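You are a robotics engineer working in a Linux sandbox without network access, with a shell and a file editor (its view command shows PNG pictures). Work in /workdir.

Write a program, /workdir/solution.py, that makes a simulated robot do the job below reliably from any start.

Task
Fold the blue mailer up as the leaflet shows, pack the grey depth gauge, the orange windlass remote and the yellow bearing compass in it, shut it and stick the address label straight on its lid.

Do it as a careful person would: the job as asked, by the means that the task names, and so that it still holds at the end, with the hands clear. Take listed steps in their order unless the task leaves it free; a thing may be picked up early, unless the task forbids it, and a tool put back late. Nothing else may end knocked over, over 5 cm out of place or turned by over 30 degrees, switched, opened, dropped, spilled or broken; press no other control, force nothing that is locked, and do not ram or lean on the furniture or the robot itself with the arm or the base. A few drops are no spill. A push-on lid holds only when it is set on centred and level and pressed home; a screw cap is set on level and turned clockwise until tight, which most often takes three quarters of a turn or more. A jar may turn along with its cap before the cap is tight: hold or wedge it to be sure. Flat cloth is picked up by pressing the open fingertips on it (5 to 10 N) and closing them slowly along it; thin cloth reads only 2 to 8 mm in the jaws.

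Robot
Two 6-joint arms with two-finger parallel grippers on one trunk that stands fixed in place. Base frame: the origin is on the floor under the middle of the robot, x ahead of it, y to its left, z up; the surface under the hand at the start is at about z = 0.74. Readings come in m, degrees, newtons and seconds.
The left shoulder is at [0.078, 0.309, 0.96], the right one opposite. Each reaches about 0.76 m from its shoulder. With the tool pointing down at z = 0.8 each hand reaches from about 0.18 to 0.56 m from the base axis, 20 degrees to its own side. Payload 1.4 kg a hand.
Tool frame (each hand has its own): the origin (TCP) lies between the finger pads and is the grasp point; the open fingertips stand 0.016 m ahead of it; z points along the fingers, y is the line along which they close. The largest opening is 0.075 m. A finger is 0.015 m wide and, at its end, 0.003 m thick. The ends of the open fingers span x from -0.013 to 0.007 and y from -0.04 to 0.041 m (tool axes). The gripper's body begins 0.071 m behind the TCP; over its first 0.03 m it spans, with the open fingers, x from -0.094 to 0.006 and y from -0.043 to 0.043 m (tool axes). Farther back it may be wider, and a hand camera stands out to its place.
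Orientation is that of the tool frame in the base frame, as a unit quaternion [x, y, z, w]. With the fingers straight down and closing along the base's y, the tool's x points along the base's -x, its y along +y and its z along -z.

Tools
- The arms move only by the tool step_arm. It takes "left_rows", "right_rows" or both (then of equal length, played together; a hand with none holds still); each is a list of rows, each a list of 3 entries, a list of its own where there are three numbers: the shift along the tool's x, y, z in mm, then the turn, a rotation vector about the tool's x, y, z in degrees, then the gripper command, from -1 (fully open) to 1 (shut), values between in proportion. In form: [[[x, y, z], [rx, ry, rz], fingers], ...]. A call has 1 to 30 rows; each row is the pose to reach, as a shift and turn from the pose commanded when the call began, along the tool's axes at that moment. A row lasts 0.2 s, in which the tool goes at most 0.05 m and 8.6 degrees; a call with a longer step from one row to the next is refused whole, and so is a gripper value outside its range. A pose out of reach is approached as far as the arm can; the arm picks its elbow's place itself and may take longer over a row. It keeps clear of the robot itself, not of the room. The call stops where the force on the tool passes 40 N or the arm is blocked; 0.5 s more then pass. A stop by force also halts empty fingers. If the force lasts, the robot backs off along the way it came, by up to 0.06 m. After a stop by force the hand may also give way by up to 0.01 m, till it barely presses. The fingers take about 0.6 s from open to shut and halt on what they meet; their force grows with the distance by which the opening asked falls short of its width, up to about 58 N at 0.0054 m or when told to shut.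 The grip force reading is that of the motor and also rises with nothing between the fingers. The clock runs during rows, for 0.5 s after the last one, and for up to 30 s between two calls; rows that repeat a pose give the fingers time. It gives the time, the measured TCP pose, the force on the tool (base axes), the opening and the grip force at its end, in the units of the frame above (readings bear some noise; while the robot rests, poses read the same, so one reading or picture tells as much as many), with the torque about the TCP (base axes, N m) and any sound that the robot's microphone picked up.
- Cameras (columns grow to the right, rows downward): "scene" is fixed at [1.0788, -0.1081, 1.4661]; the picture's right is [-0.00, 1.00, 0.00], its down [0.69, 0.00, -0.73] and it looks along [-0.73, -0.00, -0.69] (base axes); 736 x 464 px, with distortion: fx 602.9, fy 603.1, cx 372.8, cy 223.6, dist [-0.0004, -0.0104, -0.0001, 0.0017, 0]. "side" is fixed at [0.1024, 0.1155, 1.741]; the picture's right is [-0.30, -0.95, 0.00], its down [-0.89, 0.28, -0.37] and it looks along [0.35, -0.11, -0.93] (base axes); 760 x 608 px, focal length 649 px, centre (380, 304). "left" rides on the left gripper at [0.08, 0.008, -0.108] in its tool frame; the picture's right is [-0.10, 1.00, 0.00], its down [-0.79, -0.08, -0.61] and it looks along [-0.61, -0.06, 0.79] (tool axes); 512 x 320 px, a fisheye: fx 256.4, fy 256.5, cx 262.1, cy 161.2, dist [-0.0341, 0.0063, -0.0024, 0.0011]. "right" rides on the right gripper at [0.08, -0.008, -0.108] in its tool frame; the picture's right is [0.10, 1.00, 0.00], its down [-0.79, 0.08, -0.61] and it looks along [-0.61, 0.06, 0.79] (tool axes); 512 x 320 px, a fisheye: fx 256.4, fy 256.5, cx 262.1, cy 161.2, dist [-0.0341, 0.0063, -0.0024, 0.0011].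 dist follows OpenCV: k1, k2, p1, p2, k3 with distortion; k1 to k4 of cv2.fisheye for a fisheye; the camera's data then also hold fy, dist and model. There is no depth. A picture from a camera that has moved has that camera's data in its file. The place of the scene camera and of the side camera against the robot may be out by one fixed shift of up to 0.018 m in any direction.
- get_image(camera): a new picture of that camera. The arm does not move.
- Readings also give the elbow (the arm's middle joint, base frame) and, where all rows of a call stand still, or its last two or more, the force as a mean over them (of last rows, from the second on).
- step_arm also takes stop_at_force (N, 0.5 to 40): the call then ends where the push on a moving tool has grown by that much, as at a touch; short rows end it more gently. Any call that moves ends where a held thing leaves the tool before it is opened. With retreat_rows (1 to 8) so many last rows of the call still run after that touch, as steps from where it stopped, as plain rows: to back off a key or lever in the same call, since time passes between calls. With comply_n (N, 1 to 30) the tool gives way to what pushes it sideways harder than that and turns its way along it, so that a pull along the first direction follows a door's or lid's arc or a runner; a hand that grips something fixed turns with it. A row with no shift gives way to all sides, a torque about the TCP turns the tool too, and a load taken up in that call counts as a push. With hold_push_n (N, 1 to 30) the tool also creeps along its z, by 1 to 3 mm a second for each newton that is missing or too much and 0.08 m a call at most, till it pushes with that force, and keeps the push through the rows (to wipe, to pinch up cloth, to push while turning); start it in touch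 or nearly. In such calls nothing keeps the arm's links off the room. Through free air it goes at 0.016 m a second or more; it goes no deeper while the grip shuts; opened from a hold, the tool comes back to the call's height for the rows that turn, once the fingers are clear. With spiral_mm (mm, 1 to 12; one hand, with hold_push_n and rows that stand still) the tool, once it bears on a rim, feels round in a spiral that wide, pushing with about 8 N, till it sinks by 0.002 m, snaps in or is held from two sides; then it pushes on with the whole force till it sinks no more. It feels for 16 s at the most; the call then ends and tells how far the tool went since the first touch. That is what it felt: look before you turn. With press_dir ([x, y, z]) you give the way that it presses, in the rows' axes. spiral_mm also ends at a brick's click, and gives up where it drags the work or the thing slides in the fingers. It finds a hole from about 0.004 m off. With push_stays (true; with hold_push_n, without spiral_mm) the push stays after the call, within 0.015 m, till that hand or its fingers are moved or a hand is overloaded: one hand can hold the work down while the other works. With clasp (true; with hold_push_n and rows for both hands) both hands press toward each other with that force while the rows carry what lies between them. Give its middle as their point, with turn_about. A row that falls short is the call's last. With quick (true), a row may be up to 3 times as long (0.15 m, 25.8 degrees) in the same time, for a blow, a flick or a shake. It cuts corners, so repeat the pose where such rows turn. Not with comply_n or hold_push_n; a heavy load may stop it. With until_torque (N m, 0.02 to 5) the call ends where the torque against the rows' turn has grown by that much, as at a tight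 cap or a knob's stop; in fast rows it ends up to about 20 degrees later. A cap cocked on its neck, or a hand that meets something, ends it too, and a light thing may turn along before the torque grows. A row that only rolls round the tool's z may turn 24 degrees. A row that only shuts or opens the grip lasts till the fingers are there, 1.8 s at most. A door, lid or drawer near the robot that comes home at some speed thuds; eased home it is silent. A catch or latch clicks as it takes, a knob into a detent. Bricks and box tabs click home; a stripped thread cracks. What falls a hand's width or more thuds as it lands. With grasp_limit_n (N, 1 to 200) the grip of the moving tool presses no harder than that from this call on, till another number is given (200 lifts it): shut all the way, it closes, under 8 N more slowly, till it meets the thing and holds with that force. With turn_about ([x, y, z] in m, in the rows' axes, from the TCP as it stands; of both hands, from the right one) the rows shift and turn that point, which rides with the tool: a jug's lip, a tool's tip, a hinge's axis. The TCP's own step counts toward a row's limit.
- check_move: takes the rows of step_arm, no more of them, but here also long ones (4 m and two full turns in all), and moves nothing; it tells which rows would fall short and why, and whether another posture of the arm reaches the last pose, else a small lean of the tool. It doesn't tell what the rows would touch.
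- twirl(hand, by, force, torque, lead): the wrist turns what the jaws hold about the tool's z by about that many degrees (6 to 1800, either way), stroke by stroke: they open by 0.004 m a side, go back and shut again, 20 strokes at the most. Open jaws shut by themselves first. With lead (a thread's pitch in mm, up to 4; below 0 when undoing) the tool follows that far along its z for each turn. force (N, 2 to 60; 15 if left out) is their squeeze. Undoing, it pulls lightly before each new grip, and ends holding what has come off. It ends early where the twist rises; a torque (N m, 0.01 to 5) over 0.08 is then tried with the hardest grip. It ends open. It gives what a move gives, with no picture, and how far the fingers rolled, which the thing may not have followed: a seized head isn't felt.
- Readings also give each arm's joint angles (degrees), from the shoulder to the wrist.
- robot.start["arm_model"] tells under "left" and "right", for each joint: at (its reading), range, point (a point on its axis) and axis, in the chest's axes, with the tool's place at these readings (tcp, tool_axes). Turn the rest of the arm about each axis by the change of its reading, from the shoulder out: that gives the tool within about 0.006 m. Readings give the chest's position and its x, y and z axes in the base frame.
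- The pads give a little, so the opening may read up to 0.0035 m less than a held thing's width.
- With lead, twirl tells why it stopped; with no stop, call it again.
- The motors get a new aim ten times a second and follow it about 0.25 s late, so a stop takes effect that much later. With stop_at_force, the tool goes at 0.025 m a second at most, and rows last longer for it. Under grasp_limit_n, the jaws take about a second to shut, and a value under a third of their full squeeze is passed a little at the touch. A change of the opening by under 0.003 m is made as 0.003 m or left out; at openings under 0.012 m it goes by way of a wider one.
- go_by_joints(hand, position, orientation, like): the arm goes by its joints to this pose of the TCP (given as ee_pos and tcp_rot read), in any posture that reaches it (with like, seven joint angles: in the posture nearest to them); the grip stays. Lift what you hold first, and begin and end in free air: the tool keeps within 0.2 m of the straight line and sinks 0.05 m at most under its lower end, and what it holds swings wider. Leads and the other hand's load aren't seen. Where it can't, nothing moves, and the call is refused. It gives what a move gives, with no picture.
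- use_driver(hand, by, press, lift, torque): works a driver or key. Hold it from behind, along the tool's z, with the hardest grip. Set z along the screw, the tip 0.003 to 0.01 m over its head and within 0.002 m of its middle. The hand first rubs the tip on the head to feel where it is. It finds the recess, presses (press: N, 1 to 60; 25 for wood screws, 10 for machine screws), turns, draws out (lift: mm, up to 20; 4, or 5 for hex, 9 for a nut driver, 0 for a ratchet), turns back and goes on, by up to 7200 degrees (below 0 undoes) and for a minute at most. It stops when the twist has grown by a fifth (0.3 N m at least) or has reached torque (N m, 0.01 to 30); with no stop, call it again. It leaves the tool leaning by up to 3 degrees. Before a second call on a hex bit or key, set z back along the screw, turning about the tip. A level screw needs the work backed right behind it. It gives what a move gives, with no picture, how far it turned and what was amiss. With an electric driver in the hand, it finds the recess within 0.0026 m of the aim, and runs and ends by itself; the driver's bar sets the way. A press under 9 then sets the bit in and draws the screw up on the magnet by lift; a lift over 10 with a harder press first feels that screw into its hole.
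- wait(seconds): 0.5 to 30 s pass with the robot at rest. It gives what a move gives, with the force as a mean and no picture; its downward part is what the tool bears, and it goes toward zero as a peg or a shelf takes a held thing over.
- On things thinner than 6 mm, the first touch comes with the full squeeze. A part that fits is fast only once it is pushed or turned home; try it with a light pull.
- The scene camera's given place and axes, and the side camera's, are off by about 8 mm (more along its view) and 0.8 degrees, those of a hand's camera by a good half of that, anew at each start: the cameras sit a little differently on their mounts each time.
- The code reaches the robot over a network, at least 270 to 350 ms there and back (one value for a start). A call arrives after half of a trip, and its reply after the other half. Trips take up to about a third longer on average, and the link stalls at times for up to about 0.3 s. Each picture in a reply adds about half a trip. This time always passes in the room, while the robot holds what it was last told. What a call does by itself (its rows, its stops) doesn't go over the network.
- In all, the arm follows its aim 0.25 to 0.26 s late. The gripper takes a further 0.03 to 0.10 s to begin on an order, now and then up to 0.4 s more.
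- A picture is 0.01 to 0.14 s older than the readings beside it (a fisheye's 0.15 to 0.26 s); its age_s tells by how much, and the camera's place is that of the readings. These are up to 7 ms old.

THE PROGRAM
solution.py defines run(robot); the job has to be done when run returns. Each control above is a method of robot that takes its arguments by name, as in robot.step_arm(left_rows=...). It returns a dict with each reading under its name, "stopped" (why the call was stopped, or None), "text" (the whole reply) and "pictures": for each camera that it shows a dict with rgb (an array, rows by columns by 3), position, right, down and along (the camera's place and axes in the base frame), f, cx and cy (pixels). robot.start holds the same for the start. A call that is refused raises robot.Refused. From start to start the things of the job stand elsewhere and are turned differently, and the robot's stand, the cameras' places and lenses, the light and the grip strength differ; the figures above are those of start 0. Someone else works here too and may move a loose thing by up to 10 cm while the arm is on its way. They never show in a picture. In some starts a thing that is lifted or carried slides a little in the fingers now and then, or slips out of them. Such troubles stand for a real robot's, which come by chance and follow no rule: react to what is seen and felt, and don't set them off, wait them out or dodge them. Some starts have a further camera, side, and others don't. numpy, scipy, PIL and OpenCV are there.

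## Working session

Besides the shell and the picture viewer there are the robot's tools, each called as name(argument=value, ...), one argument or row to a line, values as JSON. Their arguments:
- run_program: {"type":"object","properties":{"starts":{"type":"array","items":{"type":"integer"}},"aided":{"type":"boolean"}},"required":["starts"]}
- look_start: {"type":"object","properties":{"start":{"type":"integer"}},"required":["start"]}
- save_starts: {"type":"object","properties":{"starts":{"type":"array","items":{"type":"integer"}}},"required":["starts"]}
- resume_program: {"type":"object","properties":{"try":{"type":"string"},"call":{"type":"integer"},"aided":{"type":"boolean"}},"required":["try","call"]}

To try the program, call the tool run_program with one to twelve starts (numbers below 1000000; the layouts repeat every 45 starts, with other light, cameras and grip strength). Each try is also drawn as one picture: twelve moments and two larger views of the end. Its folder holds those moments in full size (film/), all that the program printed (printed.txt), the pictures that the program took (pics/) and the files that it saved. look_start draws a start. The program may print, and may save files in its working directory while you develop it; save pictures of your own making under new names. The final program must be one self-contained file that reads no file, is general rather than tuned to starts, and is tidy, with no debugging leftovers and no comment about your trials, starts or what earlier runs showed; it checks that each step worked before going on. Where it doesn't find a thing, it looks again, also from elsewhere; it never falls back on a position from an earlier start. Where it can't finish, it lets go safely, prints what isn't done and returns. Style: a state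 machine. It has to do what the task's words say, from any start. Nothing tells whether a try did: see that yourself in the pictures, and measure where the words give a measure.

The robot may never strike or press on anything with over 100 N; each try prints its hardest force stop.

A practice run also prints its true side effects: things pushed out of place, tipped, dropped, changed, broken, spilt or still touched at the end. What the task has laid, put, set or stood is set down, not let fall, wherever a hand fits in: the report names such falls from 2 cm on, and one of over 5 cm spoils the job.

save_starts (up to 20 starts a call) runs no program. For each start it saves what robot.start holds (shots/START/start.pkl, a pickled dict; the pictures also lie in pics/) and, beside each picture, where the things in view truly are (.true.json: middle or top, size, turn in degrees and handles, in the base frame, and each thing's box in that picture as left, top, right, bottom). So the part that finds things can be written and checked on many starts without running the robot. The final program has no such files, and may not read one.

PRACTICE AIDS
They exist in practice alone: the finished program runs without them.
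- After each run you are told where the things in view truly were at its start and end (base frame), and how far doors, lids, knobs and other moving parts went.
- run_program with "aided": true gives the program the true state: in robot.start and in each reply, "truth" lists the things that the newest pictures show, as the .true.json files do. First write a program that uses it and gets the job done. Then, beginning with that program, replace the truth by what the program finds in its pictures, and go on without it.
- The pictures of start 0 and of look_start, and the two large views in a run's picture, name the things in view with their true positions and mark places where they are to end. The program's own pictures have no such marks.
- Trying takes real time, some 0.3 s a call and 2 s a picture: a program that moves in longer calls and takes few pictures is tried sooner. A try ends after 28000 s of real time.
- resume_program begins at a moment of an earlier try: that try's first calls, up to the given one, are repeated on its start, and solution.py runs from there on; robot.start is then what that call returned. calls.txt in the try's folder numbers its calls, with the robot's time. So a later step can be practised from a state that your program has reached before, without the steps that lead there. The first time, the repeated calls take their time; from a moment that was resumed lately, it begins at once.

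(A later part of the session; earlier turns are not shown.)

```bash
cd /workdir/dev; cat p10_base.py p15_body.py p20_model.py
```

```text
import math
import re

import cv2
import numpy as np
from scipy.optimize import least_squares
from scipy.spatial.transform import Rotation


# ---------------------------------------------------------------- rigid motions
# Most of these also take stacks of vectors, angles or frames.

X, Y, Z = np.eye(3)


def vector(*parts):
    return np.stack(np.broadcast_arrays(*parts), -1).astype(float)


def scaled(v, factor):
    return v * np.asarray(factor, float)[..., None]


def size(v):
    return np.sqrt((np.asarray(v, float) ** 2).sum(-1))


def unit(v):
    return scaled(v, 1 / np.maximum(size(v), 1e-12))


def cross(a, b):
    a, b = np.asarray(a, float), np.asarray(b, float)
    return a[..., [1, 2, 0]] * b[..., [2, 0, 1]] - a[..., [2, 0, 1]] * b[..., [1, 2, 0]]


def turn(axis, degrees):
    """Rotation matrix about an axis."""
    skew = cross(np.eye(3), unit(axis)[..., None, :])
    angle = np.radians(degrees)[..., None, None]
    return np.eye(3) + np.sin(angle) * skew + (1 - np.cos(angle)) * (skew @ skew)


def frame(rotation=np.eye(3), position=(0, 0, 0)):
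    m = np.zeros(np.broadcast_shapes(np.shape(rotation)[:-2], np.shape(position)[:-1]) + (4, 4))
    m[..., :3, :3], m[..., :3, 3], m[..., 3, 3] = rotation, position, 1
    return m


def shift(x, y, z):
    return frame(position=vector(x, y, z))


def turned(m, v):
    """The vector v, turned as the frame or rotation m is."""
    return (m[..., :3, :3] @ np.asarray(v, float)[..., None])[..., 0]


def carry(m, points):
    """The points, moved by the frame m."""
    return turned(m, points) + m[..., :3, 3]


def inverse(m):
    back = np.swapaxes(m[..., :3, :3], -1, -2)
    return frame(back, -turned(back, m[..., :3, 3]))


def hinge(point, axis, degrees):
    """A turn about the line through a point."""
    r = turn(axis, degrees)
    return frame(r, point - turned(r, point))


def rotvec(rotation):
    return Rotation.from_matrix(rotation).as_rotvec()


def small_motion(six):
    """Frame from a shift and a rotation vector."""
    return frame(turn(six[3:6], np.degrees(size(six[3:6]))), six[:3])


def apart(a, b):
    """Distance (m) and angle (degrees) between two frames."""
    cosine = ((a[..., :3, :3] * b[..., :3, :3]).sum((-1, -2)) - 1) / 2
    return size(a[..., :3, 3] - b[..., :3, 3]), np.degrees(np.arccos(np.clip(cosine, -1, 1)))


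def twist(point, axis):
    """Unit turn about a line as (shift of the origin, rotation vector)."""
    return np.concatenate(np.broadcast_arrays(cross(point, axis), axis), -1)


def free_twists(point, metres, degrees):
    """Six twists, one a column: shifts along and turns about the base's axes."""
    shifts = np.eye(3, 6) * np.broadcast_to(metres, 3)[:, None]
    return np.vstack([shifts, scaled(twist(point, np.eye(3)), np.radians(degrees))]).T


def twisted(m, six):
    """The frame m after a small twist."""
    return frame(small_motion(six)[:3, :3] @ m[:3, :3], m[:3, 3] + six[:3] + cross(six[3:], m[:3, 3]))


# ---------------------------------------------------------------- the arms

SIDE = {'left': 1, 'right': -1}
OTHER = {'left': 'right', 'right': 'left'}
UPPER_ARM, FOREARM, WRIST = 0.264, (0.245, 0.06), 0.074
TOOL = frame([[0, 0, 1], [0, 1, 0], [-1, 0, 0]], (0.1663, 0, -0.044))
LINKS = np.array([(0, 0, 0), (0.02, 0, 0), (0, 0, UPPER_ARM), (FOREARM[0], 0, FOREARM[1]), (WRIST, 0, 0), (0, 0, 0)])
JOINT_AXES = np.array([Z, Y, Y, Y, Z, X])
JOINT_LOW = np.array([-148, -88, -88, -88, -88, -118.0])
JOINT_HIGH = np.array([148, 118, 85, 88, 88, 118.0])
OPEN, TIP = 0.075, 0.0158


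class Linkage:
    """The joints and links of one arm; stand is how far its shoulder is off its nominal place."""

    def __init__(self, hand, stand=np.eye(4)):
        self.shoulder = shift(0.06, 0.3 * SIDE[hand], 0.96) @ stand

    def frames(self, q):
        """Frames after each joint, and last that of the tool."""
        joints, frames = frame(turn(JOINT_AXES, q), LINKS), [self.shoulder]
        for k in range(6):
            frames.append(frames[-1] @ joints[..., k, :, :])
        return np.stack(frames[1:] + [frames[-1] @ TOOL], -3)

    def tool(self, q):
        return self.frames(q)[..., 6, :, :]

    def solve(self, tool):
        """Joint angles for a tool pose, and how many degrees the arm keeps from being stretched out."""
        wrist = inverse(self.shoulder) @ tool @ inverse(TOOL)
        dx, dy, dz = np.moveaxis(wrist[..., :3, 3], -1, 0)
        yaw = np.arctan2(dy, dx)
        r = turn(Z, -np.degrees(yaw)) @ wrist[..., :3, :3]
        sway = np.arcsin(np.clip(r[..., 1, 0], -1, 1))
        pitch = (np.arctan2(-r[..., 2, 0], r[..., 0, 0]) + math.pi / 2) % (2 * math.pi) - math.pi / 2
        roll = np.arctan2(-r[..., 1, 2], r[..., 1, 1])
        out, up = np.hypot(dx, dy) - 0.02 - WRIST * np.cos(pitch), dz + WRIST * np.sin(pitch)
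        forearm, span = math.hypot(*FOREARM), np.hypot(out, up)
        reach = UPPER_ARM + forearm
        d = np.clip(span, 0.05, reach - 1e-6)
        lift = np.arccos((UPPER_ARM ** 2 + d * d - forearm ** 2) / (2 * UPPER_ARM * d))
        bend = np.arccos((UPPER_ARM ** 2 + forearm ** 2 - d * d) / (2 * UPPER_ARM * forearm))
        shoulder = np.arctan2(out, up) - lift
        elbow = math.pi / 2 - bend + math.atan2(FOREARM[1], FOREARM[0])
        return np.degrees(vector(yaw, shoulder, elbow, pitch - shoulder - elbow, sway, roll)), (reach - span) * 600


def joint_twists(frames):
    """[joint, twist] for the frames of a linkage."""
    return twist(frames[..., :6, :3, 3], turned(frames[..., :6, :, :], JOINT_AXES))


def joint_torques(frames, point, force):
    twists = joint_twists(frames)
    return (twists[..., :3] * force[..., None, :] + twists[..., 3:] * cross(point, force)[..., None, :]).sum(-1)


def joint_margin(q):
    return np.minimum(q - JOINT_LOW, JOINT_HIGH - q).min(-1)


def pose_of(hand, reading):
    return frame(Rotation.from_quat(reading[hand + '_tcp_rot']).as_matrix(), reading[hand + '_ee_pos'])


def leaning(yaw, about_x=0, about_y=0):
    """The tool's orientation: fingers down, turned about the vertical, then leant about its own x and y."""
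    return turn(Z, yaw) @ np.diag([-1.0, 1, -1]) @ turn(X, about_x) @ turn(Y, about_y)


def tool_at(rotation, point, tool_point=(0, 0, TIP)):
    """The tool pose that puts a point of the tool at a place."""
    return frame(rotation, point - turned(rotation, tool_point))


# ---------------------------------------------------------------- the robot's shape, as balls (x, y, z, radius)

def row_of_balls(a, b, radius, count):
    return [(*p, radius) for p in np.linspace(a, b, count)]


def finger_balls():
    """One finger in the tool frame, its inner face at y = 0."""
    balls = []
    for z, half in ((0.014, 0.002), (0.009, 0.0022), (0.002, 0.0026), (-0.007, 0.0032), (-0.018, 0.0045),
                    (-0.03, 0.007), (-0.044, 0.01), (-0.058, 0.012)):
        heel = -0.006 - (0.016 - z) if z > -0.04 else -0.075 if z > -0.05 else -0.094
        balls += row_of_balls((0.007 - half, half, z), (heel + 1.4 * half, half, z), half,
                              2 + int((0.007 - heel) / 0.022))
    return np.array(balls)


FINGER = finger_balls()
PALM = np.array(
    [(x, y, -0.083, 0.014) for x in (-0.082, -0.056, -0.032, -0.006) for y in (-0.031, 0, 0.031)]
    + row_of_balls((-0.044, 0, -0.105), (-0.044, 0, -0.175), 0.032, 4)
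    + [(-0.083, 0, -0.102, 0.018), (0.088, 0, -0.117, 0.022)]
    + row_of_balls((0, 0, -0.125), (0.06, 0, -0.118), 0.01, 4))
SHUT_HAND = np.vstack([FINGER, FINGER * (1, -1, 1, 1), PALM])
JAW = np.r_[np.ones(len(FINGER)), -np.ones(len(FINGER)), np.zeros(len(PALM))]
ARM = ((1, np.array(row_of_balls((0, 0, 0), (0, 0, UPPER_ARM), 0.045, 6))),
       (2, np.array(row_of_balls((0.04, 0, 0.055), (0.21, 0, 0.06), 0.042, 5) + [(0.245, 0, 0.06, 0.048)])),
       (3, np.array([(0.074, 0, 0.06, 0.04), (0.035, 0, 0.05, 0.036)])))
HAND = len(SHUT_HAND)
BASE = np.array([(0.0325, 0, 0.84), (0.1325, 0.43, 0.025)])


def moved_balls(m, balls):
    centres = balls[..., :3] @ np.swapaxes(m[..., :3, :3], -1, -2) + m[..., None, :3, 3]
    return np.concatenate([centres, np.broadcast_to(balls[..., 3:], centres.shape[:-1] + (1,))], -1)


def arm_balls(frames, opening):
    """The hand and the arm in the base frame; the fingers come first."""
    hand = SHUT_HAND + scaled(JAW, opening)[..., None] * (0, 0.5, 0, 0)
    return np.concatenate([moved_balls(frames[..., 6, :, :], hand)]
                          + [moved_balls(frames[..., k, :, :], balls) for k, balls in ARM], -2)


def ball_gap(a, b):
    """The least gap between two sets of balls."""
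    a, b = a.astype(np.float32), np.swapaxes(b, -1, -2).astype(np.float32)
    squares = (a[..., :3] ** 2).sum(-1, keepdims=True) - 2 * a[..., :3] @ b[..., :3, :]
    squares += (b[..., :3, :] ** 2).sum(-2, keepdims=True)
    return ((np.sqrt(abs(squares)) - b[..., 3:, :]).min(-1) - a[..., 3]).min(-1)


def box_gaps(balls, middle, half):
    outside = abs(balls[..., :3] - middle) - half
    return size(np.maximum(outside, 0)) + np.minimum(outside.max(-1), 0) - balls[..., 3]


# ---------------------------------------------------------------- the mailer
# Its own frame lies on the table under the middle of the floor panel: u (x) points to the
# back wall, v (y) to the left. Outlines are in mm, for the flat blank.

TABLE = 0.74
CARD = 0.003


def mirrored(half):
    return list(half) + [(u, -v) for u, v in reversed(half)]


def mailer_panels():
    """name: (parent, point on the crease, crease axis, outline)"""
    tuck = [(248.4, 87.5), (286, 87.5), (294.4, 85.8), (301.6, 81), (306.3, 74), (308, 65.5)]
    panels = {
        'floor': (None, (0, 0), Z, mirrored([(-61.5, 103.3), (61.5, 103.3)])),
        'front': ('floor', (-61.5, 0), Y, mirrored([(-128.3, 100), (-61.5, 100)])),
        'back': ('floor', (61.5, 0), -Y, mirrored([(61.5, 100), (128.5, 100)])),
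        'lid': ('back', (128.5, 0), -Y, mirrored([(128.5, 92), (248.4, 92)])),
        'tuck': ('lid', (248.4, 0), -Y, mirrored(tuck)),
    }
    ear = [(65, 100), (65, 155), (67.5, 157.5), (111, 157.5), (124, 133), (126.3, 100)]
    wing = [(130, 92), (133.5, 105), (144, 121), (161, 136.5), (182, 150.5), (221, 150.5), (241, 92)]
    for name, s in SIDE.items():
        for part, parent, crease, outline in (
                ('front ear', 'front', 100, [(-u, v) for u, v in ear]),
                ('back ear', 'back', 100, ear),
                ('outer', 'floor', 103.3, [(-63, 103.3), (-63, 170.3), (63, 170.3), (63, 103.3)]),
                ('top', name + ' outer', 170.3, [(-59, 170.3), (-59, 177.1), (59, 177.1), (59, 170.3)]),
                ('inner', name + ' top', 177.1, [(-58.5, 177.1), (-56.5, 242.5), (56.5, 242.5), (58.5, 177.1)]),
                ('wing', 'lid', 92, wing)):
            panels[name + ' ' + part] = (parent, (0, s * crease), s * X, [(u, s * v) for u, v in outline])
    result = {}
    for name, (parent, point, axis, outline) in panels.items():
        outline = np.array(outline, float) / 1000
        if cv2.contourArea(outline.astype(np.float32), oriented=True) < 0:
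            outline = outline[::-1]
        result[name] = (parent, np.array([point[0] / 1000, point[1] / 1000, CARD / 2]), axis, outline)
    return result


PANELS = mailer_panels()
NAMES = list(PANELS)
CREASE_POINTS, CREASE_AXES = (np.array([panel[k] for panel in PANELS.values()]) for k in (1, 2))


class Mailer:
    """Where the mailer lies and how far each crease is folded, in degrees."""

    def __init__(self, place, folds=()):
        self.place = place
        self.folds = {name: 0.0 for name in NAMES[1:]} | dict(folds)

    def folded(self, folds):
        return Mailer(self.place, self.folds | folds)

    def frames(self):
        """For each panel the frame that takes it from the flat blank to where it is."""
        frames = [self.place]
        for name, own in zip(NAMES[1:], hinge(CREASE_POINTS[1:], CREASE_AXES[1:], list(self.folds.values()))):
            frames.append(frames[NAMES.index(PANELS[name][0])] @ own)
        return np.array(frames)

    def panel(self, name):
        return self.frames()[NAMES.index(name)]
```

```bash
cd /workdir/dev; cat p40_arm.py
```

```text
# ---------------------------------------------------------------- moving the arms

STIFFNESS = np.radians([80, 80, 80, 10, 10, 10.0])
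FRICTION = np.array([0.16, 0.38, 0.25, 0.24, 0.26, 0.22])
SLACK = np.array([0.15, 0.15, 0.2, 0.25, 0.2, 0.25])
SAG = np.array([0, 0.05, 0.08, 0.45, 0.28, 0])
LINK_MASSES = np.array([0, 1.2, 0.98, 0.47, 0.36, 0.6])
LINK_CENTRES = np.array([(0, 0, 0), (0, 0, 0.13), (0.12, 0, 0.05), (0.06, 0, 0.05), (0.03, 0, 0), (0.08, 0, 0)])


class Setback(Exception):
    """A step did not go as it should."""


def gravity_torque(frames):
    borne = np.triu(np.ones((6, 6))) * LINK_MASSES
    centres = borne @ carry(frames[..., :6, :, :], LINK_CENTRES)
    twists = joint_twists(frames)
    return -9.81 * (twists[..., 2] * borne.sum(1) + (twists[..., 3:] * cross(centres, Z)).sum(-1))


class Step:
    """A true pose of the tool with its opening, and the force that the point `at` is to exert there.

    `card` is the mailer as it will then be, `touch` names the panels that the fingers may touch, and `told` is the
    opening asked for where it differs from the one expected.
    """

    def __init__(self, pose, opening, force=(0, 0, 0), at=None, card=None, touch=(), told=None, moment=(0, 0, 0)):
        self.pose, self.opening, self.force, self.moment = pose, opening, np.asarray(force, float), moment
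        self.at = carry(pose, (0, 0, TIP)) if at is None else at
        self.card, self.touch, self.told = card, touch, opening if told is None else told

    def boosted(self, factor):
        return Step(self.pose, self.opening, self.force * factor, self.at, self.card, self.touch, self.told, self.moment)

    def yielding(self, frames):
        """How far each joint's aim has to lie beyond its place for the force."""
        return (joint_torques(frames, self.at, self.force) + joint_twists(frames)[..., 3:] @ self.moment) / STIFFNESS


class Arm:
    """One arm: what it was last told, and how its readings relate to where it truly is."""

    def __init__(self, hand, reading):
        self.hand = hand
        self.nominal, self.true = Linkage(hand), Linkage(hand)
        self.read(reading)
        self.aim, self.grip = self.reading.copy(), self.opening
        self.errors = np.array([np.zeros(6), SAG])
        self.mount = np.eye(4)
        self.seen, self.trim, self.heading, self.load = np.zeros((4, 6))
        self.goal = self.reading.copy()

    def read(self, reading):
        self.reading = self.nominal.solve(pose_of(self.hand, reading))[0]
        self.opening = reading[self.hand + '_opening']
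        self.squeeze = reading[self.hand + '_grasp_force']
        self.force = np.array(reading[self.hand + '_ft_force'])

    def error(self, q):
        """How far the joints truly are from these readings: by a fixed amount, and by the weight on each."""
        return self.errors[0] + self.errors[1] * gravity_torque(self.nominal.frames(q)) + self.seen

    def joints_at(self, q):
        return q + self.error(q)

    def reading_at(self, joints):
        return joints - self.error(joints - self.errors[0])

    @property
    def joints(self):
        return self.joints_at(self.reading)

    @property
    def pose(self):
        return self.true.tool(self.joints)

    @property
    def meant(self):
        """The true pose that the arm was last sent to."""
        return self.true.tool(self.joints_at(self.goal))

    def row(self, goal, load, opening):
        """The aim that brings the joints to goal against their friction and a load."""
        self.heading = np.where(abs(goal - self.goal) > 0.02, np.sign(goal - self.goal), self.heading)
        self.goal, self.load = goal, load
        return np.clip(goal + load + self.trim + FRICTION * self.heading, JOINT_LOW + 0.3, JOINT_HIGH - 0.3), opening

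    def resync(self):
        self.aim, self.goal = self.reading.copy(), self.reading.copy()
        self.heading, self.load = np.zeros((2, 6))


class Motion:
    """Plays steps on the robot and keeps both arms' state."""

    def __init__(self, robot):
        self.robot, self.reply, self.clicks = robot, robot.start, 0
        self.arms = {hand: Arm(hand, robot.start) for hand in SIDE}

    def take(self, reply):
        self.reply = reply
        self.clicks += sum(line.count('click') for line in reply['text'].splitlines() if line.startswith('heard'))
        for arm in self.arms.values():
            arm.read(reply)

    def wait(self, seconds):
        self.take(self.robot.wait(seconds=seconds))

    def rows_for(self, paths, speed, rate):
        """The rows for each hand, and for each row the number of the step that it leads to."""
        rows, numbers, shares = {hand: [] for hand in paths}, [], np.linspace(0, 1, 5)[:, None]
        for k in range(max(len(path) for path in paths.values())):
            legs, count = {}, 1
            for hand, path in paths.items():
                arm, step = self.arms[hand], path[min(k, len(path) - 1)]
                joints = arm.true.solve(step.pose)[0]
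                goal, load = arm.reading_at(joints), step.yielding(arm.true.frames(joints))
                legs[hand] = (arm.goal, goal, arm.load, load, step.told)
                for extra, most, most_turn in ((0, speed, rate), (1, 0.035, 6.5)):
                    poses = arm.nominal.tool((arm.goal + extra * arm.load) * (1 - shares) + (goal + extra * load) * shares)
                    way, angle = 4 * np.max(apart(poses[:-1], poses[1:]), axis=1)
                    count = max(count, math.ceil(max(way / most, angle / most_turn) - 0.01))
            for hand, (a, b, load_a, load_b, opening) in legs.items():
                for t in np.arange(1, count + 1) / count:
                    rows[hand].append(self.arms[hand].row(a + t * (b - a), load_a + t * (load_b - load_a), opening))
            numbers += [k] * count
        return rows, numbers

    def play(self, paths, speed=0.03, rate=6.5, slips=0, **options):
        """Goes through the steps of one or both hands.

        speed (m) and rate (degrees) are the most for one row; slips is how often a hold may be lost on the way.
        """
        rows, numbers = self.rows_for(paths, speed, rate)
        for k in range(0, len(numbers), 30):
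            call = {}
            for hand, aims in rows.items():
                arm = self.arms[hand]
                back = inverse(arm.nominal.tool(arm.aim))
                moves = [(back @ arm.nominal.tool(q), opening) for q, opening in aims[k:k + 30]]
                call[hand + '_rows'] = [[(m[:3, 3] * 1000).tolist(), np.degrees(rotvec(m[:3, :3])).tolist(),
                                         float(np.clip(1 - 2 * opening / OPEN, -1, 1))] for m, opening in moves]
                arm.aim, arm.grip = aims[k:k + 30][-1]
            self.take(self.robot.step_arm(**call, **options))
            short = 'out of reach' in self.reply['text']
            if self.reply['stopped'] or short:
                for hand in rows:
                    self.arms[hand].resync()
                slip = re.search(r'row (\d+).*left the tool', self.reply['stopped'] or '')
                if slip and slips:
                    rest = {hand: path[min(numbers[k + int(slip[1]) - 1], len(path) - 1):] for hand, path in paths.items()}
                    return self.play(rest, speed, rate, slips - 1, **options)
                raise Setback(self.reply['stopped'] or 'the arm fell short of a pose')

    def move(self, hand, steps, **options):
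        self.play({hand: steps if isinstance(steps, list) else [steps]}, **options)

    def bear(self, hand, steps, boost=1.0, **options):
        """Goes through steps that push on something, with as much more or less force as it takes to keep up."""
        arm = self.arms[hand]
        for step in steps:
            self.move(hand, step.boosted(boost), **options)
            if size(step.force) > 0.5:
                torques = joint_torques(arm.true.frames(arm.joints), step.at, step.force)
                lack = torques @ (arm.goal - arm.reading) / (torques @ (torques / STIFFNESS))
                boost = float(np.clip(boost + 0.5 * lack, 0.3, 2.2))
        return boost

    def settle(self, hands, within=0.0012):
        """In free air: takes up what the joints still lack of their goal."""
        for attempt in range(3):
            paths = {}
            for hand in hands:
                arm = self.arms[hand]
                pose, (way, angle) = arm.meant, apart(arm.pose, arm.meant)
                lack = arm.goal - arm.reading
                if way > within or angle > 0.6:
                    arm.trim = np.clip(arm.trim + 0.8 * lack, -2, 2)
                    arm.goal = np.where(abs(lack) > 0.08, arm.reading, arm.goal)
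                    paths[hand] = [Step(pose, arm.grip)]
            if not paths:
                return
            self.play(paths)
```

```bash
cd /workdir/dev; cat p25_view.py p30_fit.py p42_room.py
```

```text
# ---------------------------------------------------------------- pictures

class View:
    """A picture, its lens and the place of its camera."""

    def __init__(self, picture):
        self.rgb = np.asarray(picture['rgb'])
        self.size = np.array(self.rgb.shape[1::-1])
        self.focal = np.array([picture['f'], picture.get('fy') or picture['f']], float)
        self.centre = np.array([picture['cx'], picture['cy']], float)
        self.fisheye = picture.get('model') == 'fisheye'
        self.dist = np.zeros(5) if picture.get('dist') is None else np.array(picture['dist'], float)
        u, _, vt = np.linalg.svd(np.array([picture['right'], picture['down'], picture['along']], float).T)
        self.pose = frame(u @ vt, picture['position'])
        self.slack = np.zeros((6, 0))
        self.robot = np.zeros((0, 4))
        self.mask = np.zeros(self.rgb.shape[:2], np.uint8)
        self.smooth = cv2.GaussianBlur(self.rgb.astype(np.float32), (0, 0), 0.7)
        red, green, blue = np.moveaxis(self.smooth, 2, 0)
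        self.blueness = (blue - red) / (blue + red + 20)
        self.light = np.log(red + green + blue + 30)

    @property
    def eye(self):
        return self.pose[:3, 3]

    def lens(self, local):
        """Pixels of points that are given in the camera's own frame."""
        x, y, z = np.moveaxis(local, -1, 0)
        k = self.dist
        if self.fisheye:
            r = np.hypot(x, y) + 1e-12
            t = np.minimum(np.arctan2(r, z), 1.6)
            s = t * (1 + t ** 2 * (k[0] + t ** 2 * (k[1] + t ** 2 * (k[2] + t ** 2 * k[3])))) / r
            x, y = x * s, y * s
        else:
            x, y = x / np.maximum(z, 0.01), y / np.maximum(z, 0.01)
            r2 = np.minimum(x * x + y * y, 1.0)
            s = 1 + r2 * (k[0] + r2 * (k[1] + r2 * k[4]))
            x, y = (x * s + 2 * k[2] * x * y + k[3] * (r2 + 2 * x * x),
                    y * s + 2 * k[3] * x * y + k[2] * (r2 + 2 * y * y))
        return np.stack([x, y], -1) * self.focal + self.centre

    def project(self, points):
        return self.lens((np.asarray(points, float) - self.eye) @ self.pose[:3, :3])

    def shows(self, pixels, margin=3):
        inside = ((pixels > margin) & (pixels < self.size - 1 - margin)).all(-1)
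        x, y = np.moveaxis(np.clip(pixels, 0, self.size - 1).round().astype(int), -1, 0)
        return inside & (self.mask[y, x] == 0)

    def sample(self, image, pixels):
        pixels = pixels.astype(np.float32)
        return cv2.remap(image, pixels[..., 0], pixels[..., 1], cv2.INTER_LINEAR, borderMode=cv2.BORDER_REPLICATE)

    def hidden(self, points):
        """Whether the robot's arms or base stand between the camera and these points."""
        rays = points - self.eye
        length = np.linalg.norm(rays, axis=1)
        rays = rays / length[:, None]
        balls = self.robot[:, :3] - self.eye
        along = rays @ balls.T
        miss = (balls ** 2).sum(1) - along ** 2
        blocked = ((miss < self.robot[:, 3] ** 2) & (along > 0) & (along < length[:, None])).any(1)
        ends = (np.array([BASE[0] - BASE[1], BASE[0] + BASE[1]]) - self.eye)[:, None] / (rays + 1e-12)
        enter, leave = ends.min(0).max(1), ends.max(0).min(1)
        return blocked | ((enter < leave) & (enter > 0) & (enter < length))


# ---------------------------------------------------------------- the mailer in pictures

def outline_samples(step=0.004):
    """Points on the panels' outlines: panel, place, outward normal, and whether the edge is a cut one."""
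    polygons = [p[3].astype(np.float32) for p in PANELS.values()]
    rows = []
    for index, polygon in enumerate(polygons):
        for a, b in zip(polygon, np.roll(polygon, -1, 0)):
            length = float(np.linalg.norm(b - a))
            normal = np.array([b[1] - a[1], a[0] - b[0]]) / length
            count = max(1, int(length / step))
            for t in (np.arange(count) + 0.5) / count:
                u, v = a + t * (b - a)
                notch, tab = abs(v) < 0.012 and u < -0.12, abs(v) > 0.24 and 0.02 < abs(u) < 0.045
                beside = tuple(float(c) for c in (u, v) + normal * 0.0005)
                cut = all(cv2.pointPolygonTest(p, beside, False) < 0 for p in polygons)
                far = tuple(float(c) for c in (u, v) + normal * 0.005)
                slit = cut and any(cv2.pointPolygonTest(p, far, False) >= 0 for p in polygons)
                if not notch and not tab:
                    rows.append((index, u, v, *normal, cut, slit))
    rows = np.array(rows)
    return rows[:, 0].astype(int), rows[:, 1:3], rows[:, 3:5], rows[:, 5] > 0, rows[:, 6] > 0


def carried_by():
    """[i, j]: whether panel i moves when the crease of panel j is folded."""
    table = np.zeros((len(NAMES), len(NAMES)), bool)
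    for i, name in enumerate(NAMES):
        while name is not None:
            table[i, NAMES.index(name)] = True
            name = PANELS[name][0]
    return table


def outline_bounds():
    """For each panel the half planes (nx, ny, offset) that bound it."""
    bounds = np.zeros((len(NAMES), max(len(p[3]) for p in PANELS.values()), 3))
    for index, (_, _, _, outline) in enumerate(PANELS.values()):
        hull = cv2.convexHull(outline.astype(np.float32))[:, 0].astype(float)
        for k, (a, b) in enumerate(zip(hull, np.roll(hull, -1, 0))):
            normal = unit((b[1] - a[1], a[0] - b[0]))
            bounds[index, k] = *normal, normal @ a
    return bounds


SAMPLE_PANEL, SAMPLE_PLACE, SAMPLE_NORMAL, SAMPLE_CUT, SAMPLE_SLIT = outline_samples()
CARRIED, BOUNDS = carried_by(), outline_bounds()


def first_hits(frames, eye, points):
    """Where the rays through these points first meet a panel: the share of the way (inf for none), the panel."""
    rotation, origin = frames[:, :3, :3], frames[:, :3, 3]
    start = np.einsum('pi,pij->pj', eye - origin, rotation)
    rays = (points - eye) @ rotation
    with np.errstate(divide='ignore', invalid='ignore'):
        share = (CARD / 2 - start[:, None, 2]) / rays[..., 2]
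        place = start[:, None, :2] + share[..., None] * rays[..., :2]
        inside = (place @ BOUNDS[..., :2].transpose(0, 2, 1) <= BOUNDS[:, None, :, 2] + 1e-9).all(2)
    share = np.where(inside & (share > 0), share, np.inf)
    return share.min(0), share.argmin(0)


def visible_edges(view, frames):
    """Edge samples that the view should show: index, place, outward direction, and whether card lies behind."""
    m = frames[SAMPLE_PANEL]
    middle = np.einsum('nij,nj->ni', m[:, :3, :2], SAMPLE_PLACE) + m[:, :3, 2] * CARD / 2 + m[:, :3, 3]
    normal = np.einsum('nij,nj->ni', m[:, :3, :2], SAMPLE_NORMAL)
    face = m[:, :3, 2]
    distance = np.linalg.norm(middle - view.eye, axis=1)
    out = np.cross(np.cross(face, normal), middle - view.eye)
    out *= (np.sign((out * normal).sum(1) + 1e-12) / np.linalg.norm(out, axis=1))[:, None]
    corner = middle + face * (np.sign((face * out).sum(1)) * CARD / 2)[:, None]
    pixel = (distance / view.focal[0])[:, None]
    beyond, other = first_hits(frames, view.eye, corner + out * 3.5 * pixel)
    before = first_hits(frames, view.eye, middle - normal * 0.001)[0]
    clear = 1 - 0.004 / distance
    backed = np.isfinite(beyond)
    slit = SAMPLE_SLIT & ~backed & np.isfinite(first_hits(frames, view.eye, middle + normal * 0.005)[0])
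    askew = abs((frames[other, :3, 2] * face).sum(1)) < 0.85
    keep = (~slit & (before > clear) & (beyond > clear) & view.shows(view.project(corner), 5)
            & (~backed | (SAMPLE_CUT & askew & (beyond > 1 + 0.006 / distance))))
    index = np.flatnonzero(keep)
    index = index[~view.hidden(corner[index])]
    return index, corner[index], out[index], backed[index]


def find_edges(view, pixels, normals, reach, backed):
    """For each line across an edge: how far out the picture shows the edge (nan where it does not)."""
    spacing = np.maximum(reach / 16, 0.4)[:, None]
    steps = np.arange(-24, 25) * spacing
    lines = pixels[:, None] + steps[..., None] * normals[:, None]
    blue, light = view.sample(view.blueness, lines), view.sample(view.light, lines)
    steps, inner, outer = steps[:, 7:-7], blue[:, :-14], blue[:, 14:]
    fall = (blue[:, 5:-9] - blue[:, 9:-5]) * ((inner > 0.12) & (outer < 0.6 * inner - 0.08))
    shade = abs(light[:, 5:-9] - light[:, 9:-5]) * ((inner > 0.12) & (outer > 0.12))
    strength = np.where(backed[:, None], shade, fall) * (abs(steps) <= reach[:, None] + spacing)
    strength *= view.shows(lines[:, 7:-7])
    best = np.clip((strength * (1 - 0.4 * (steps / reach[:, None]) ** 2)).argmax(1), 1, steps.shape[1] - 2)
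    rows = np.arange(len(best))
    a, b, c = strength[rows, best - 1], strength[rows, best], strength[rows, best + 1]
    offset = steps[rows, best] + spacing[:, 0] * np.clip(0.5 * (a - c) / (a - 2 * b + c - 1e-9), -1, 1)
    return np.where((b > 0.06) & (b >= a) & (b >= c), offset, np.nan)


class Fit:
    """Moves the mailer, its folds and the cameras, each within its doubt, till the edges match the pictures."""

    def __init__(self, mailer, views, place_doubt, fold_doubt, rounds=9):
        self.start, self.views, self.place_doubt = mailer, views, place_doubt
        self.fold_doubt = np.array([fold_doubt.get(name, 0.0) for name in NAMES[1:]])
        self.start_poses = [view.pose for view in views]
        self.bounds = np.cumsum([0, place_doubt.shape[1], len(self.fold_doubt)] + [v.slack.shape[1] for v in views])
        self.x = np.zeros(self.bounds[-1])
        self.mailer = mailer
        for k in range(rounds):
            self.improve(3 * 0.6 ** k if k < rounds - 2 else 0)

    def part(self, k):
        return slice(self.bounds[k], self.bounds[k + 1])

    def measure(self, k, frames, width):
        """Rows of the linear problem for one view."""
        view = self.views[k]
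        index, points, out, backed = visible_edges(view, frames)
        if not len(index):
            return np.zeros((0, len(self.x))), *np.zeros((4, 0))
        pixels = view.project(points)
        slope = np.stack([view.project(points + a * 1e-5) - pixels for a in (X, Y, Z)], 2) * 1e5
        along = np.einsum('nij,nj->ni', slope, np.cross(out, points - view.eye))
        normals = along[:, ::-1] * (1, -1) / np.linalg.norm(along, axis=1)[:, None]
        normals *= np.sign(np.einsum('ni,nij,nj->n', normals, slope, out))[:, None]
        pull = np.einsum('ni,nij->nj', normals, slope)
        lever = np.c_[pull, np.cross(points, pull)]
        creases = twist(carry(frames, CREASE_POINTS), turned(frames, CREASE_AXES))
        rows = np.zeros((len(index), len(self.x)))
        rows[:, self.part(0)] = lever @ self.place_doubt
        rows[:, self.part(1)] = (lever @ creases.T * CARRIED[SAMPLE_PANEL[index]])[:, 1:] * np.radians(self.fold_doubt)
        rows[:, self.part(2 + k)] = -lever @ view.slack
        reach = np.clip(width * np.linalg.norm(rows, axis=1), 2.5, 45)
        noise = np.hypot(0.4, 0.0005 * np.linalg.norm(pull, axis=1)) * np.where(backed, 1.7, 1)
        return rows, find_edges(view, pixels, normals, reach, backed), np.maximum(noise, reach / 5), index, backed

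    def improve(self, width):
        frames = self.mailer.frames()
        parts = [self.measure(k, frames, width) for k in range(len(self.views))]
        rows, offsets, noise, index, backed = (np.concatenate(column) for column in zip(*parts))
        found = np.isfinite(offsets)
        rows, offsets, noise = rows[found], offsets[found], noise[found]
        step = np.zeros(len(self.x))
        for scale in (3, 2, 1.5, 1.2, 1):
            weight = 0.25 / noise ** 2 / (1 + ((offsets - rows @ step) / (scale * noise)) ** 2)
            self.information = (rows.T * weight) @ rows
            step = np.linalg.solve(self.information + np.eye(len(step)), (rows.T * weight) @ offsets - self.x)
        self.x += step
        self.spread = np.sqrt(np.diag(np.linalg.inv(self.information + np.eye(len(step)))))
        matched = np.zeros(len(found), bool)
        matched[found] = abs(offsets - rows @ step) < 2 * noise
        self.panel, self.matched, self.backed = SAMPLE_PANEL[index.astype(int)], matched, backed > 0
        folds = np.array(list(self.start.folds.values())) + self.x[self.part(1)] * self.fold_doubt
        self.mailer = Mailer(twisted(self.start.place, self.place_doubt @ self.x[self.part(0)]), zip(NAMES[1:], folds))
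        for k, view in enumerate(self.views):
            view.pose = twisted(self.start_poses[k], view.slack @ self.x[self.part(2 + k)])

    @property
    def quality(self):
        """The share of the expected outline that the pictures show where it should be."""
        return self.matched[~self.backed].sum() / max(30, (~self.backed).sum())


# ---------------------------------------------------------------- keeping clear
# Margins are scaled so that 0 is a touch or a limit and 1 is comfortable.

BERTH = np.r_[np.clip(0.25 * (TIP - SHUT_HAND[:, 2]), 0.004, 0.012), np.full(sum(len(b) for _, b in ARM), 0.015)]
FINGERS, FINGERTIPS = np.flatnonzero(JAW), np.flatnonzero(SHUT_HAND[:, 2] > 0.005)


def panel_gaps(balls, frames, far=0.03):
    """[..., ball, panel]: the gap between the two, up to far."""
    flat = balls.reshape(-1, 4)
    normals = frames[:, :3, 2]
    heights = abs(flat[:, :3] @ normals.T - (normals * frames[:, :3, 3]).sum(1) - CARD / 2) - CARD / 2
    gaps = np.full(heights.shape, far)
    for k, (m, bounds) in enumerate(zip(frames, BOUNDS)):
        near = np.flatnonzero(heights[:, k] - flat[:, 3] < far)
        beside = ((flat[near, :3] - m[:3, 3]) @ (m[:3, :2] @ bounds[:, :2].T) - bounds[:, 2]).max(1)
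        gaps[near, k] = np.minimum(np.hypot(np.maximum(beside, 0), np.maximum(heights[near, k], 0)) - flat[near, 3], far)
    return gaps.reshape(balls.shape[:-1] + (len(frames),))


class Posture:
    """An arm at some true joint angles: where it is, and where the robot's own guard takes it to be."""

    def __init__(self, arm, joints, opening, load=0, held=None):
        aim = arm.reading_at(joints) + load
        frames = arm.true.frames(joints)
        self.margin = (joint_margin(aim) - 1.5) / 10
        self.balls, self.told = arm_balls(frames, opening), arm_balls(arm.nominal.frames(aim), opening)
        self.held = None if held is None else moved_balls(frames[..., 6, :, :], held)

    def margin_to(self, other):
        gap = np.minimum(ball_gap(self.balls, other.balls) - 0.002, ball_gap(self.told, other.told) - 0.007)
        if self.held is not None:
            gap = np.minimum(gap, ball_gap(self.held, other.balls))
        return gap / 0.015


class Room:
    """What the arms must keep clear of: the table, the robot itself, and boxes around the things on the table."""

    def __init__(self):
        self.boxes = {}

    def add(self, name, place, half):
        self.boxes[name] = (inverse(place), np.array(half))

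    def gaps(self, balls):
        gaps = box_gaps(balls, *BASE)
        for back, half in self.boxes.values():
            gaps = np.minimum(gaps, box_gaps(moved_balls(back, balls), 0, half))
        return gaps

    def margins(self, posture, card, other, touch=()):
        """[..., 6]: margins to the joints' ends, the robot, the other arm, the things, the table and the card."""
        balls, told = posture.balls, posture.told[..., :HAND, :]
        own = np.minimum(box_gaps(told, *BASE).min(-1), ball_gap(told, posture.told[..., HAND:HAND + 6, :])) - 0.007
        things = ((self.gaps(balls) - 0.002) / BERTH).min(-1)
        table, panels = balls[..., 2] - balls[..., 3] - TABLE, panel_gaps(balls, card)
        if touch:
            table[..., FINGERTIPS] = panels[..., FINGERTIPS, :] = 1
            for name in touch:
                panels[..., FINGERS, NAMES.index(name)] = 1
        table, panels = (table / BERTH).min(-1), (panels.min(-1) / BERTH).min(-1)
        if posture.held is not None:
            held = posture.held
            things = np.minimum(things, self.gaps(held).min(-1) / 0.012)
            table = np.minimum(table, (held[..., 2] - held[..., 3] - TABLE).min(-1) / 0.012)
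            panels = np.minimum(panels, panel_gaps(held, card).min((-1, -2)) / 0.012)
        return vector(posture.margin, own / 0.012, 2 if other is None else posture.margin_to(other), things, table, panels)

    def route(self, arm, end, opening, card, other, held=None):
        """True joint angles to go through from where the arm is to end, or None."""
        def margin(joints):
            return self.margins(Posture(arm, joints, opening, held=held), card, other)[..., 1:].min(-1)

        ends = np.array([arm.joints_at(arm.goal), end])
        end_poses, end_margins = arm.true.tool(ends), margin(ends) - 0.15

        def clear(a, b):
            joints = np.linspace(a, b, int(abs(b - a).sum() / 2.5) + 3)
            way, angle = apart(arm.true.tool(joints)[:, None], end_poses)
            return (margin(joints) > np.minimum((end_margins + 12 * way + 0.01 * angle).min(1), 1.3)).all()

        if clear(*ends):
            return [end]
        random = np.random.default_rng(0)
        trees = [[[ends[0]]], [[end]]]
        for attempt in range(400):
            own, facing = trees[attempt % 2], trees[1 - attempt % 2]
            branch = own[int(random.random() ** 2 * len(own))]
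            pose = arm.true.tool(branch[-1])
            way = unit(random.normal(size=3) * min(1.0, attempt / 20) + Z - pose[:3, 2]) * random.uniform(0.03, 0.2)
            joints, stretch = arm.true.solve(shift(*way) @ pose)
            if len(branch) > 1:
                joints[3:] += random.random() ** 2 * (facing[0][0] - joints)[3:]
            joints = np.clip(joints, JOINT_LOW + 10, JOINT_HIGH - 10)
            if stretch < 3 or not clear(branch[-1], joints):
                continue
            own.append(branch + [joints])
            for far in sorted(facing, key=lambda b: abs(b[-1] - joints).sum())[:3]:
                if clear(joints, far[-1]):
                    path = own[-1] + far[::-1]
                    return (path[::-1] if attempt % 2 else path)[1:]
        return None


def optimise(rate, low, high, random, count=240, rounds=5):
    """The best of many tries within the bounds; rate gives the score of each row of a stack of them."""
    low, high = np.array(low, float), np.array(high, float)
    tries = random.uniform(low, high, (2 * count, len(low)))
    scores = rate(tries)
    for k in range(rounds):
        best = np.argsort(-scores)[:max(4, 30 >> k)]
        noise = random.normal(size=(count, len(low))) * (high - low) * 0.16 * 0.65 ** k
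        new = np.clip(tries[random.choice(best, count)] + noise * (random.random(noise.shape) < 0.7), low, high)
        tries, scores = np.vstack([tries[best], new]), np.r_[scores[best], rate(new)]
    return tries[scores.argmax()], scores.max()
```

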